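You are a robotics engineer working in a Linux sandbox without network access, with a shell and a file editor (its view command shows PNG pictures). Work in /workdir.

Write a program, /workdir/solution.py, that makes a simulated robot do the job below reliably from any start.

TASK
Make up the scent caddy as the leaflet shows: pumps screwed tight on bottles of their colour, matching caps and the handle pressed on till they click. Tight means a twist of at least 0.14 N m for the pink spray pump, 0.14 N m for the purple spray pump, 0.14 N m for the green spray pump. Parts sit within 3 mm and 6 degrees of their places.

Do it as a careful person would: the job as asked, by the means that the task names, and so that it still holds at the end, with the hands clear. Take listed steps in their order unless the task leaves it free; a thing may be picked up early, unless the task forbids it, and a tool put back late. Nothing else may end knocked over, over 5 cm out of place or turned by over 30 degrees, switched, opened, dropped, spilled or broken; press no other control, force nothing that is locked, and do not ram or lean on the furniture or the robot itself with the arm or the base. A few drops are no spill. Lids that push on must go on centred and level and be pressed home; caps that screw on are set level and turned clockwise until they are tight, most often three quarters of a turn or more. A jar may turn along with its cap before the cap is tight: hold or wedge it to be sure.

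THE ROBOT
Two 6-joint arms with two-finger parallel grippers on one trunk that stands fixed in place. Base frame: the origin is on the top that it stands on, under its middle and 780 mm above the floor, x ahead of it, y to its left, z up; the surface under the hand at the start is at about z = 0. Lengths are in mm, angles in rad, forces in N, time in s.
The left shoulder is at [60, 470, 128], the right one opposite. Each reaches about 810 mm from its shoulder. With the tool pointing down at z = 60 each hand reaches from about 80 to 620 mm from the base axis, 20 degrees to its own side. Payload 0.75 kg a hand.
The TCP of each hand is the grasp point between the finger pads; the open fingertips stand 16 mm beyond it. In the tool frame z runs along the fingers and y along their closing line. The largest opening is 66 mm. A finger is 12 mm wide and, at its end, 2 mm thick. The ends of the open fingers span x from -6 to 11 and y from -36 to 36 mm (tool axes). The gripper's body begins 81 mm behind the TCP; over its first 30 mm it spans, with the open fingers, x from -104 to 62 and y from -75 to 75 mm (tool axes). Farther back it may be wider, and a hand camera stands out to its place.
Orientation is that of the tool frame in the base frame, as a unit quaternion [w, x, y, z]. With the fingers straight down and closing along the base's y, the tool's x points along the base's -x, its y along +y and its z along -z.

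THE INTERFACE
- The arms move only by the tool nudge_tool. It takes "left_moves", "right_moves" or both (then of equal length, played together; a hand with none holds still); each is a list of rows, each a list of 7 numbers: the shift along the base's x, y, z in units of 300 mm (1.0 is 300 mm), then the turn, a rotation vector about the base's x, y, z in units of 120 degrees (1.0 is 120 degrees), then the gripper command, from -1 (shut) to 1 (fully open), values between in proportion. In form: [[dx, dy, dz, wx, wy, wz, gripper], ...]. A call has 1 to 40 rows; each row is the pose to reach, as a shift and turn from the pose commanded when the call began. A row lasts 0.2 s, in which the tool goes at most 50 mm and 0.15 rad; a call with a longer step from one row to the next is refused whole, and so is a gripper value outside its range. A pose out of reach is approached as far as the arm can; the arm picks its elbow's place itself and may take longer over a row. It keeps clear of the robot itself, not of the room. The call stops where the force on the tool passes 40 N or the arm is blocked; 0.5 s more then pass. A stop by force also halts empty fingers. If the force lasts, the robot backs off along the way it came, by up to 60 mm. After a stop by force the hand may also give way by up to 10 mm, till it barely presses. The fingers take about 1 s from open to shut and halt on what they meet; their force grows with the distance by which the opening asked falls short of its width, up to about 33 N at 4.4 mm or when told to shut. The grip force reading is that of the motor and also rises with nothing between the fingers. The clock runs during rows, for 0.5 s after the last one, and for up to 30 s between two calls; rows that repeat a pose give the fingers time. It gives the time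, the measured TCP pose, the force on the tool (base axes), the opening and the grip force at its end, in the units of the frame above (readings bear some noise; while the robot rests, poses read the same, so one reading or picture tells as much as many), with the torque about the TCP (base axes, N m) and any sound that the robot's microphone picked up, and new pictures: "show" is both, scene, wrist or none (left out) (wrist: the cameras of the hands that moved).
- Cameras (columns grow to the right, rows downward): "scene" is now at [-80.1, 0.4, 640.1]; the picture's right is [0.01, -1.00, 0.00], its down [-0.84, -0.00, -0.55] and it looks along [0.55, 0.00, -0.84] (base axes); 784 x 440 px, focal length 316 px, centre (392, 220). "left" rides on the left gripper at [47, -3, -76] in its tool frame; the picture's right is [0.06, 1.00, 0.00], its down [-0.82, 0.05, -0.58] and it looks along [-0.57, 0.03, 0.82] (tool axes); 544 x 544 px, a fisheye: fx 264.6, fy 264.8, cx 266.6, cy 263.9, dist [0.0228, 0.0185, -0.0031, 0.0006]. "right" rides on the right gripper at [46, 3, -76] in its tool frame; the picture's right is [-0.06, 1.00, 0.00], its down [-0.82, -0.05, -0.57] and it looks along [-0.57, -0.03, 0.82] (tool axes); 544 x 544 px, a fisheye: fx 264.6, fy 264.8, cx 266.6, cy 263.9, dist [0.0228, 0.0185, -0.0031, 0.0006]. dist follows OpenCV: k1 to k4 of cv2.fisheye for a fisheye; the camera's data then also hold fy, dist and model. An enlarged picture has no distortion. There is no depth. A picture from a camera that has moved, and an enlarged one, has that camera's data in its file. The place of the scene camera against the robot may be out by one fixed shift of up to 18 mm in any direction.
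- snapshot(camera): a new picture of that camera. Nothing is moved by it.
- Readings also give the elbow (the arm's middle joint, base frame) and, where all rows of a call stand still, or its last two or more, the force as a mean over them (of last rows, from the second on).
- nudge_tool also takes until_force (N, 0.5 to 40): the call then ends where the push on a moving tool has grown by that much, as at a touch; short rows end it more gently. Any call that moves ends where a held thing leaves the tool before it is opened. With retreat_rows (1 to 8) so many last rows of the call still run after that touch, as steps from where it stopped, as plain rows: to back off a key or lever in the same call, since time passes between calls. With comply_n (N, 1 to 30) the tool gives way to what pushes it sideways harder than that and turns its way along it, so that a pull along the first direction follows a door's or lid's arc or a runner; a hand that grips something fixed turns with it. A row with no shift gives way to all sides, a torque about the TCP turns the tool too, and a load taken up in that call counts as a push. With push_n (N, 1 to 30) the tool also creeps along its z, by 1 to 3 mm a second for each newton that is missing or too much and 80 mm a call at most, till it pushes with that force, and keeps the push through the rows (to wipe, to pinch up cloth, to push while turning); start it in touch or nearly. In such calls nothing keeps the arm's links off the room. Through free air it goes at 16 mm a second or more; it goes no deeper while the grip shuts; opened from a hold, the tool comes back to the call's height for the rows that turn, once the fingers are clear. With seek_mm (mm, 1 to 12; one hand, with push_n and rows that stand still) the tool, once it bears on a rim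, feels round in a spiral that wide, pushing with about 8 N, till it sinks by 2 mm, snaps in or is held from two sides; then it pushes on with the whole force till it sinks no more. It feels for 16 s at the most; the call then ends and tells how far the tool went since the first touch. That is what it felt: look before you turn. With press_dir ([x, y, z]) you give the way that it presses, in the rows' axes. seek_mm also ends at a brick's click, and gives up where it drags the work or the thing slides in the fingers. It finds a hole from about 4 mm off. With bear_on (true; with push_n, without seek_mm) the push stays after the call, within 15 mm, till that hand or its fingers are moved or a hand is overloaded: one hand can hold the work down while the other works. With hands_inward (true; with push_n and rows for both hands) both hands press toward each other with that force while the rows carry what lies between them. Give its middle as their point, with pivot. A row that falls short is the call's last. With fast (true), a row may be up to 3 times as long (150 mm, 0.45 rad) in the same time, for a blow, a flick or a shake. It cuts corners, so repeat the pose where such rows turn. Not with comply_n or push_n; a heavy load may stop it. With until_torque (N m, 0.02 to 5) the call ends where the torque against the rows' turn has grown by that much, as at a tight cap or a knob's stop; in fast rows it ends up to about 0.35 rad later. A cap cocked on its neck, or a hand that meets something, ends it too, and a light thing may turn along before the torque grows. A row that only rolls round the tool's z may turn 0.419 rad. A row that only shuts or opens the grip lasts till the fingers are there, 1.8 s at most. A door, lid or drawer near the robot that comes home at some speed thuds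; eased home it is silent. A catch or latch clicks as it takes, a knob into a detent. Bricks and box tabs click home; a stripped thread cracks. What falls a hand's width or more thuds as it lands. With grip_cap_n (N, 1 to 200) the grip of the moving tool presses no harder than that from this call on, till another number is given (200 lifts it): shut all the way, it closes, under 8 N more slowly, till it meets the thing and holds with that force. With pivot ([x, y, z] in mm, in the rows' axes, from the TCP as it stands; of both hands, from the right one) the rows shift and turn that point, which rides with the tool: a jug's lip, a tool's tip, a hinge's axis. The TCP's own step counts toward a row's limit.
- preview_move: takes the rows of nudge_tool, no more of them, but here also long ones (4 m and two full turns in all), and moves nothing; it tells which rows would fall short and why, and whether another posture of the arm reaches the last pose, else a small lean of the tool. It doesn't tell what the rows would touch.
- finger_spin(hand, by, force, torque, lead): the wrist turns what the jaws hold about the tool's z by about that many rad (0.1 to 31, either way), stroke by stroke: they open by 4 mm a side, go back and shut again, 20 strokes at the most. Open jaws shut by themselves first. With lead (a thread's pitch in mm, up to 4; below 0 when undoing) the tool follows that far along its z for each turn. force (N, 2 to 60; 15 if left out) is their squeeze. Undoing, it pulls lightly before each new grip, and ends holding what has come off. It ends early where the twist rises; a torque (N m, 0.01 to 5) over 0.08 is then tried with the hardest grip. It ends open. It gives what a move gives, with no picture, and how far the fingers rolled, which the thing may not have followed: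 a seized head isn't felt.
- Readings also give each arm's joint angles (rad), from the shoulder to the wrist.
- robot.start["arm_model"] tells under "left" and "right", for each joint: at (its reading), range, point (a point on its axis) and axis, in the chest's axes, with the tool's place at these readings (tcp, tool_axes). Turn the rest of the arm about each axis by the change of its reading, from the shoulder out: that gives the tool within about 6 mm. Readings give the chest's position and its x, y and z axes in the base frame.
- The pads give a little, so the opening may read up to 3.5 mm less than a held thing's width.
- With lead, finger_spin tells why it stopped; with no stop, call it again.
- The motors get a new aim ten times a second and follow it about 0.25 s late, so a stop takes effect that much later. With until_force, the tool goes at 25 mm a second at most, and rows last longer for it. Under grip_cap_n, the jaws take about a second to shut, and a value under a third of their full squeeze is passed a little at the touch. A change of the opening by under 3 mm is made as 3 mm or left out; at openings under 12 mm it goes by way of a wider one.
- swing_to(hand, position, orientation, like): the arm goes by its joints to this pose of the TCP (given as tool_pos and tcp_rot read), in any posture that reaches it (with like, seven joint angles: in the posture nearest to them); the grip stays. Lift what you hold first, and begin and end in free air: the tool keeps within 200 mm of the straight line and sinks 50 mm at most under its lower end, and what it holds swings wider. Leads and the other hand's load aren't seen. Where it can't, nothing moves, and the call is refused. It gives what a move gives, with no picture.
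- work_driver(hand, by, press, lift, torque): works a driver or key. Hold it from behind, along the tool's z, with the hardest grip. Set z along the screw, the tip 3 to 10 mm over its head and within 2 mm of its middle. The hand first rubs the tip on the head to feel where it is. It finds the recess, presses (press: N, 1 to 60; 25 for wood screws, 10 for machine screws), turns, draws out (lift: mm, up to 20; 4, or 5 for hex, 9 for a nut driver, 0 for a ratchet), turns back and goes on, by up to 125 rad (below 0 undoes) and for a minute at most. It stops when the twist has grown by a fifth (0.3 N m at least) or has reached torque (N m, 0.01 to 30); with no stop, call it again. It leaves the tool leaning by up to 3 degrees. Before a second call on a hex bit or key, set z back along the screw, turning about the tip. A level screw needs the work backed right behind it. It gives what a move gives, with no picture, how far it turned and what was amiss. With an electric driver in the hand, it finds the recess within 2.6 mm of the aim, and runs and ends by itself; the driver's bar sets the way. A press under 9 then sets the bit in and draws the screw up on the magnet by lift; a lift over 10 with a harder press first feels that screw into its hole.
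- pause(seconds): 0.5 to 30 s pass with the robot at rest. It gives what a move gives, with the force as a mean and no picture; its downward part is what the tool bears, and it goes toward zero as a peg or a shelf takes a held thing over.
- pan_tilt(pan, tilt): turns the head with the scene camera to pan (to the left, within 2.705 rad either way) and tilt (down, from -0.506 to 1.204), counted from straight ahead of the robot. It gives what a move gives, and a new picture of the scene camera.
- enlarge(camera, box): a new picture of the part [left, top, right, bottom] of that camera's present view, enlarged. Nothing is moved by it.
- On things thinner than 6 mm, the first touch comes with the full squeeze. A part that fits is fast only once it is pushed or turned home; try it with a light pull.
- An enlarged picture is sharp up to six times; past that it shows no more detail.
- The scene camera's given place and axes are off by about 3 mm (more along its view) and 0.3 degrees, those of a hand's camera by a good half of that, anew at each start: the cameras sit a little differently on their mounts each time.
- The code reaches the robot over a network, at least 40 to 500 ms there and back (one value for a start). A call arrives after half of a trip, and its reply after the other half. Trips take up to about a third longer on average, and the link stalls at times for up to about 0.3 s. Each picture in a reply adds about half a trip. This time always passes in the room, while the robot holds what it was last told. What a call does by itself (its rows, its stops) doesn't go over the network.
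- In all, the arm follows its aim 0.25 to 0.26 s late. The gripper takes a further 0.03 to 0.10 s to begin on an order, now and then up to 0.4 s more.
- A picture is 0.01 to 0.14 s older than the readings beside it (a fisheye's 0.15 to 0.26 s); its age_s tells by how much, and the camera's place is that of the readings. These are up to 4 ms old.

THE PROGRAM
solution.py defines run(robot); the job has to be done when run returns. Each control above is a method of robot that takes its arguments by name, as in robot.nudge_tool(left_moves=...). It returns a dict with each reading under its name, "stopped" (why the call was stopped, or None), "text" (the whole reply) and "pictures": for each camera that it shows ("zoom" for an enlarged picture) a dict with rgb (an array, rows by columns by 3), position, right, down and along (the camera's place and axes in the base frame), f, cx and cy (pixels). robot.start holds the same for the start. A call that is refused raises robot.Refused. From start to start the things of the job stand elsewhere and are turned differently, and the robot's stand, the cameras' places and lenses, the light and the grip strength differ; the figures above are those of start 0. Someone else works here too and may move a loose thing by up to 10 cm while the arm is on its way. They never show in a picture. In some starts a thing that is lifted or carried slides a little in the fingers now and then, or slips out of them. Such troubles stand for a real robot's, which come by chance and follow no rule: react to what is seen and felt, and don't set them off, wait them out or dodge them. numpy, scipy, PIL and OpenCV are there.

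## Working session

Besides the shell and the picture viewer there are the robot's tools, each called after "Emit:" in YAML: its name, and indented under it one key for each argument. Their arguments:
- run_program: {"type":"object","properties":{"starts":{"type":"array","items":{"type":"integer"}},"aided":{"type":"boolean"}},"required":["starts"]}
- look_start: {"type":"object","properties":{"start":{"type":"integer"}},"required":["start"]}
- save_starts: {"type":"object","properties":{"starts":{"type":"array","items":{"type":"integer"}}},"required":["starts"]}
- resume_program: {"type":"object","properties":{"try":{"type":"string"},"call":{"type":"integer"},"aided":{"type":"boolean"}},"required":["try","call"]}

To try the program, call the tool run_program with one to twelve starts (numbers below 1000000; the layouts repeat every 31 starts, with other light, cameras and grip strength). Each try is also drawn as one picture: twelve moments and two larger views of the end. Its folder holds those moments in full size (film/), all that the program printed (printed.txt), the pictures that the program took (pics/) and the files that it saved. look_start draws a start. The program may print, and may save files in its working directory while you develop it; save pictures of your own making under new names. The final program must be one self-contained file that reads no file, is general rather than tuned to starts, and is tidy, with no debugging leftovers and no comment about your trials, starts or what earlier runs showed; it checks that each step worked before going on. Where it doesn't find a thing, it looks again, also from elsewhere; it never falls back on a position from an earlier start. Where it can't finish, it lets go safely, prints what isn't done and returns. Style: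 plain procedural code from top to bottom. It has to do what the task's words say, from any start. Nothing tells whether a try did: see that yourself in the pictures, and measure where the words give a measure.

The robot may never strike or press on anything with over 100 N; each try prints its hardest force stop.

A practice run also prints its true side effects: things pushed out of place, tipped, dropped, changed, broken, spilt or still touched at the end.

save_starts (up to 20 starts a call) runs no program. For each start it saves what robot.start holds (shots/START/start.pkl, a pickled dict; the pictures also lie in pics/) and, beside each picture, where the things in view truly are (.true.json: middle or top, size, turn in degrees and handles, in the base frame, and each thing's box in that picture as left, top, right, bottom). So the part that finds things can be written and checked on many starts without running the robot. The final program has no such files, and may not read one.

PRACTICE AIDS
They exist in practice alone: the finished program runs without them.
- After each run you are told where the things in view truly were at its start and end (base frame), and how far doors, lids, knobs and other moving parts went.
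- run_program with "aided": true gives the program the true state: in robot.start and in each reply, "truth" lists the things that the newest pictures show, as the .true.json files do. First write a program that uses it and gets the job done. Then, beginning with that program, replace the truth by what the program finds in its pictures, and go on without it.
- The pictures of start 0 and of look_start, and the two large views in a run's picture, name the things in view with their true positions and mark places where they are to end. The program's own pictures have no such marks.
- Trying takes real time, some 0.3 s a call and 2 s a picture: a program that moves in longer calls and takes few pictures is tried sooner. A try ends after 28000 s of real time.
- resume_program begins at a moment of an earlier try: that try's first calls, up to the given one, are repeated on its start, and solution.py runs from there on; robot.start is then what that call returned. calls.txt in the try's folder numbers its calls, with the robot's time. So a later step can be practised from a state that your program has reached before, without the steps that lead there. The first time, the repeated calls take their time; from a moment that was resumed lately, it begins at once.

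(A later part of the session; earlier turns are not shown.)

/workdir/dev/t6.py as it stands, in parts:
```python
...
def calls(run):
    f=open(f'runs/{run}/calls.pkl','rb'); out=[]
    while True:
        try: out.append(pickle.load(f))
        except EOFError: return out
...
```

```bash
cd /workdir && cat > /tmp/ends.py <<'E'
import glob,re,os,collections
from PIL import Image, ImageDraw
ds=sorted(glob.glob('runs/04[78]_start*'))
W,H=300,240
sheet=Image.new('RGB',(W*6,H*4),'white')
for i,d in enumerate(ds):
    z=sorted(glob.glob(d+'/pics/*_zoom.png'),key=lambda p:int(os.path.basename(p).split('_')[0]))[-1]
    im=Image.open(z).convert('RGB'); im.thumbnail((W,H-14))
    sheet.paste(im,((i%6)*W,(i//6)*H+14))
    ImageDraw.Draw(sheet).text(((i%6)*W+3,(i//6)*H+1),d.split('start')[1],fill='black')
sheet.save('/workdir/dev/ends_047_048.png')
for d in sorted(glob.glob('runs/04[678]_start*')):
    c=collections.Counter(l.split()[3] for l in open(d+'/calls.txt') if len(l.split())>3)
    print(d[5:],dict(c))
E
python3 /tmp/ends.py; for d in runs/04[678]_start*; do md5sum < $d/solution.py; done | sort | uniq -c
```

```text
046_start207237 {'nudge_tool': 411, 'pan_tilt': 1, 'enlarge': 152, 'snapshot': 183, 'pause': 130}
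046_start223916 {'nudge_tool': 403, 'pan_tilt': 1, 'enlarge': 150, 'snapshot': 179, 'pause': 135}
046_start313531 {'nudge_tool': 413, 'pan_tilt': 1, 'enlarge': 155, 'snapshot': 181, 'pause': 140}
046_start329301 {'nudge_tool': 406, 'pan_tilt': 1, 'enlarge': 150, 'snapshot': 176, 'pause': 130}
046_start401887 {'nudge_tool': 409, 'pan_tilt': 1, 'enlarge': 153, 'snapshot': 180, 'pause': 130}
046_start45634 {'nudge_tool': 432, 'pan_tilt': 1, 'enlarge': 161, 'snapshot': 195, 'pause': 120}
046_start522538 {'nudge_tool': 413, 'pan_tilt': 1, 'enlarge': 160, 'snapshot': 186, 'pause': 140}
046_start537273 {'nudge_tool': 396, 'pan_tilt': 1, 'enlarge': 145, 'snapshot': 173, 'pause': 145}
046_start566576 {'nudge_tool': 388, 'pan_tilt': 1, 'enlarge': 144, 'snapshot': 170, 'pause': 130}
046_start566657 {'nudge_tool': 404, 'pan_tilt': 1, 'enlarge': 157, 'snapshot': 178, 'pause': 130}
046_start657476 {'nudge_tool': 410, 'pan_tilt': 1, 'enlarge': 160, 'snapshot': 182, 'pause': 125}
046_start712396 {'nudge_tool': 405, 'pan_tilt': 1, 'enlarge': 156, 'snapshot': 176, 'pause': 140}
047_start253988 {'nudge_tool': 401, 'pan_tilt': 1, 'enlarge': 146, 'snapshot': 173, 'pause': 125}
047_start265236 {'nudge_tool': 382, 'pan_tilt': 1, 'enlarge': 141, 'snapshot': 164, 'pause': 140}
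047_start305608 {'nudge_tool': 405, 'pan_tilt': 1, 'enlarge': 153, 'snapshot': 175, 'pause': 130}
047_start371965 {'nudge_tool': 397, 'pan_tilt': 1, 'enlarge': 148, 'snapshot': 174, 'pause': 140}
047_start374943 {'nudge_tool': 401, 'pan_tilt': 1, 'enlarge': 144, 'snapshot': 173, 'pause': 150}
047_start515725 {'nudge_tool': 391, 'pan_tilt': 1, 'enlarge': 143, 'snapshot': 169, 'pause': 145}
047_start571715 {'nudge_tool': 402, 'pan_tilt': 1, 'enlarge': 146, 'snapshot': 172, 'pause': 135}
047_start608379 {'nudge_tool': 393, 'pan_tilt': 1, 'enlarge': 145, 'snapshot': 167, 'pause': 125}
047_start697929 {'nudge_tool': 414, 'pan_tilt': 1, 'enlarge': 156, 'snapshot': 184, 'pause': 125}
047_start758748 {'nudge_tool': 404, 'pan_tilt': 1, 'enlarge': 149, 'snapshot': 177, 'pause': 135}
047_start918238 {'nudge_tool': 409, 'pan_tilt': 1, 'enlarge': 154, 'snapshot': 179, 'pause': 145}
047_start920753 {'nudge_tool': 412, 'pan_tilt': 1, 'enlarge': 151, 'snapshot': 179, 'pause': 135}
048_start123794 {'nudge_tool': 384, 'pan_tilt': 1, 'enlarge': 143, 'snapshot': 165, 'pause': 145}
048_start372340 {'nudge_tool': 390, 'pan_tilt': 1, 'enlarge': 151, 'snapshot': 173, 'pause': 125}
048_start37573 {'nudge_tool': 423, 'pan_tilt': 1, 'enlarge': 156, 'snapshot': 188, 'pause': 135}
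048_start467652 {'nudge_tool': 407, 'pan_tilt': 1, 'enlarge': 151, 'snapshot': 177, 'pause': 140}
048_start486229 {'nudge_tool': 386, 'pan_tilt': 1, 'enlarge': 143, 'snapshot': 166, 'pause': 140}
048_start512017 {'nudge_tool': 419, 'pan_tilt': 1, 'enlarge': 152, 'snapshot': 180, 'pause': 145}
048_start520452 {'nudge_tool': 392, 'pan_tilt': 1, 'enlarge': 150, 'snapshot': 172, 'pause': 130}
048_start592571 {'nudge_tool': 380, 'pan_tilt': 1, 'enlarge': 142, 'snapshot': 164, 'pause': 125}
048_start862155 {'nudge_tool': 419, 'pan_tilt': 1, 'enlarge': 153, 'snapshot': 183, 'pause': 125}
048_start896380 {'nudge_tool': 407, 'pan_tilt': 1, 'enlarge': 147, 'snapshot': 176, 'pause': 130}
048_start985621 {'nudge_tool': 423, 'pan_tilt': 1, 'enlarge': 158, 'snapshot': 184, 'pause': 150}
     35 e3df632e31d9d850a1807987cf8c200b  -
```

View /workdir/dev/ends_047_048.png

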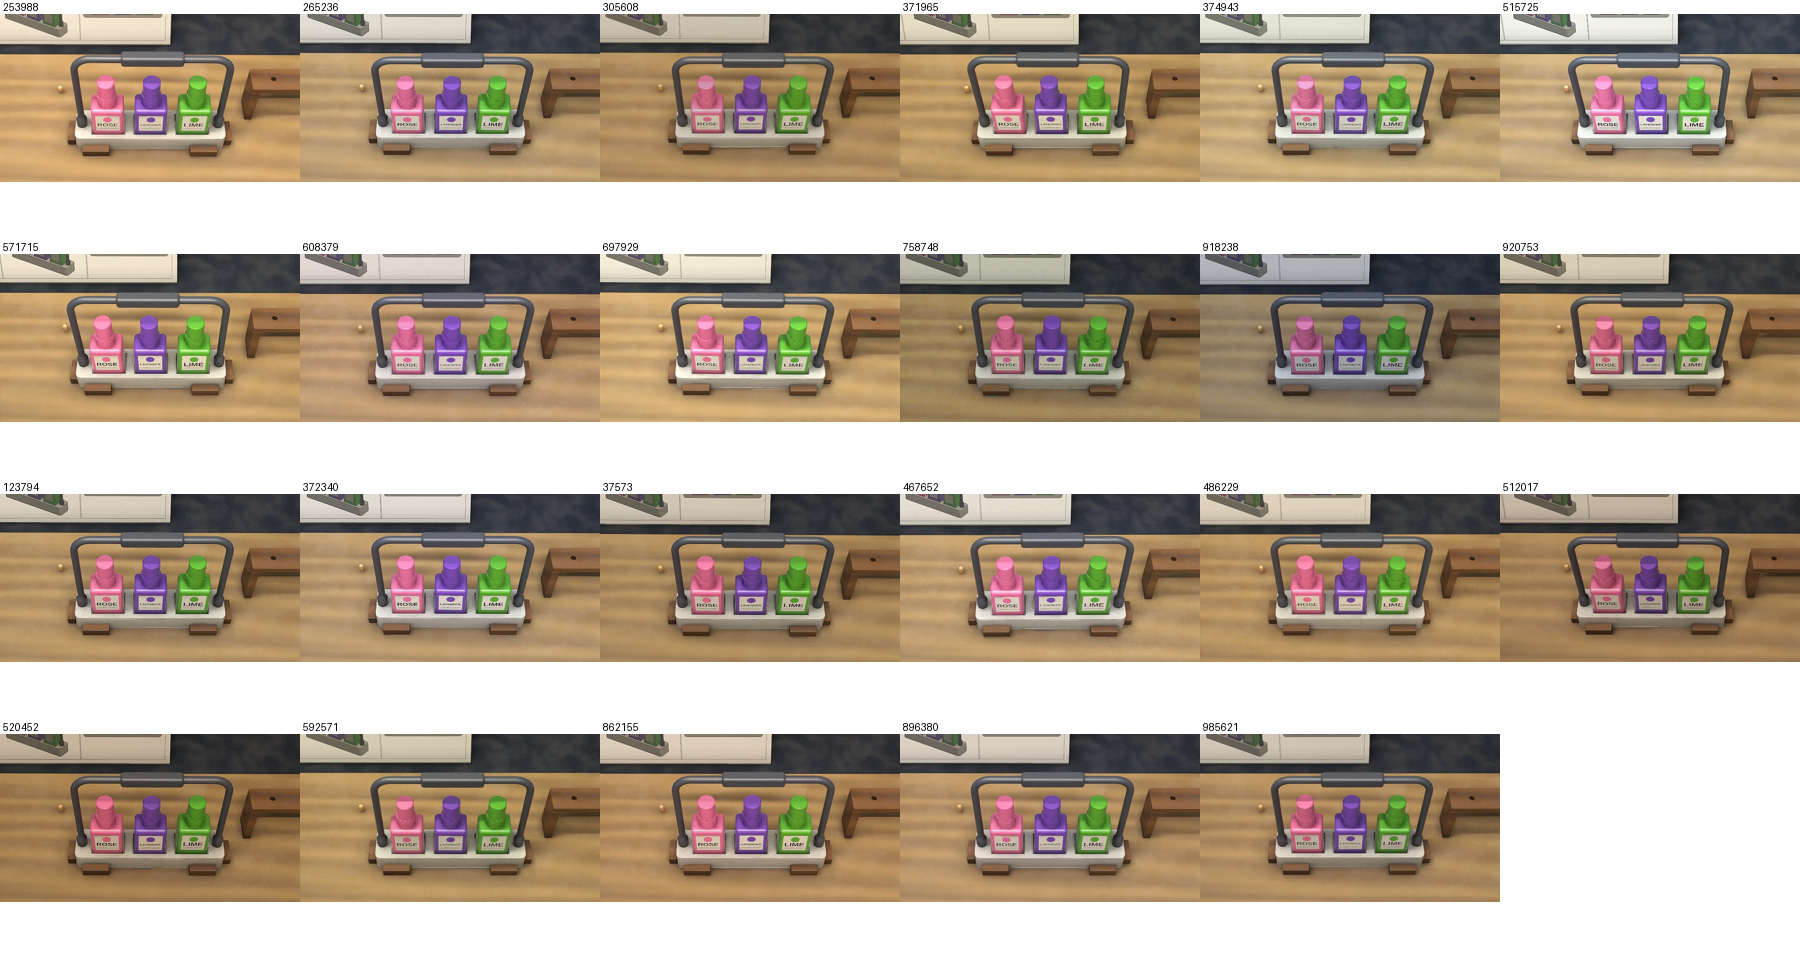

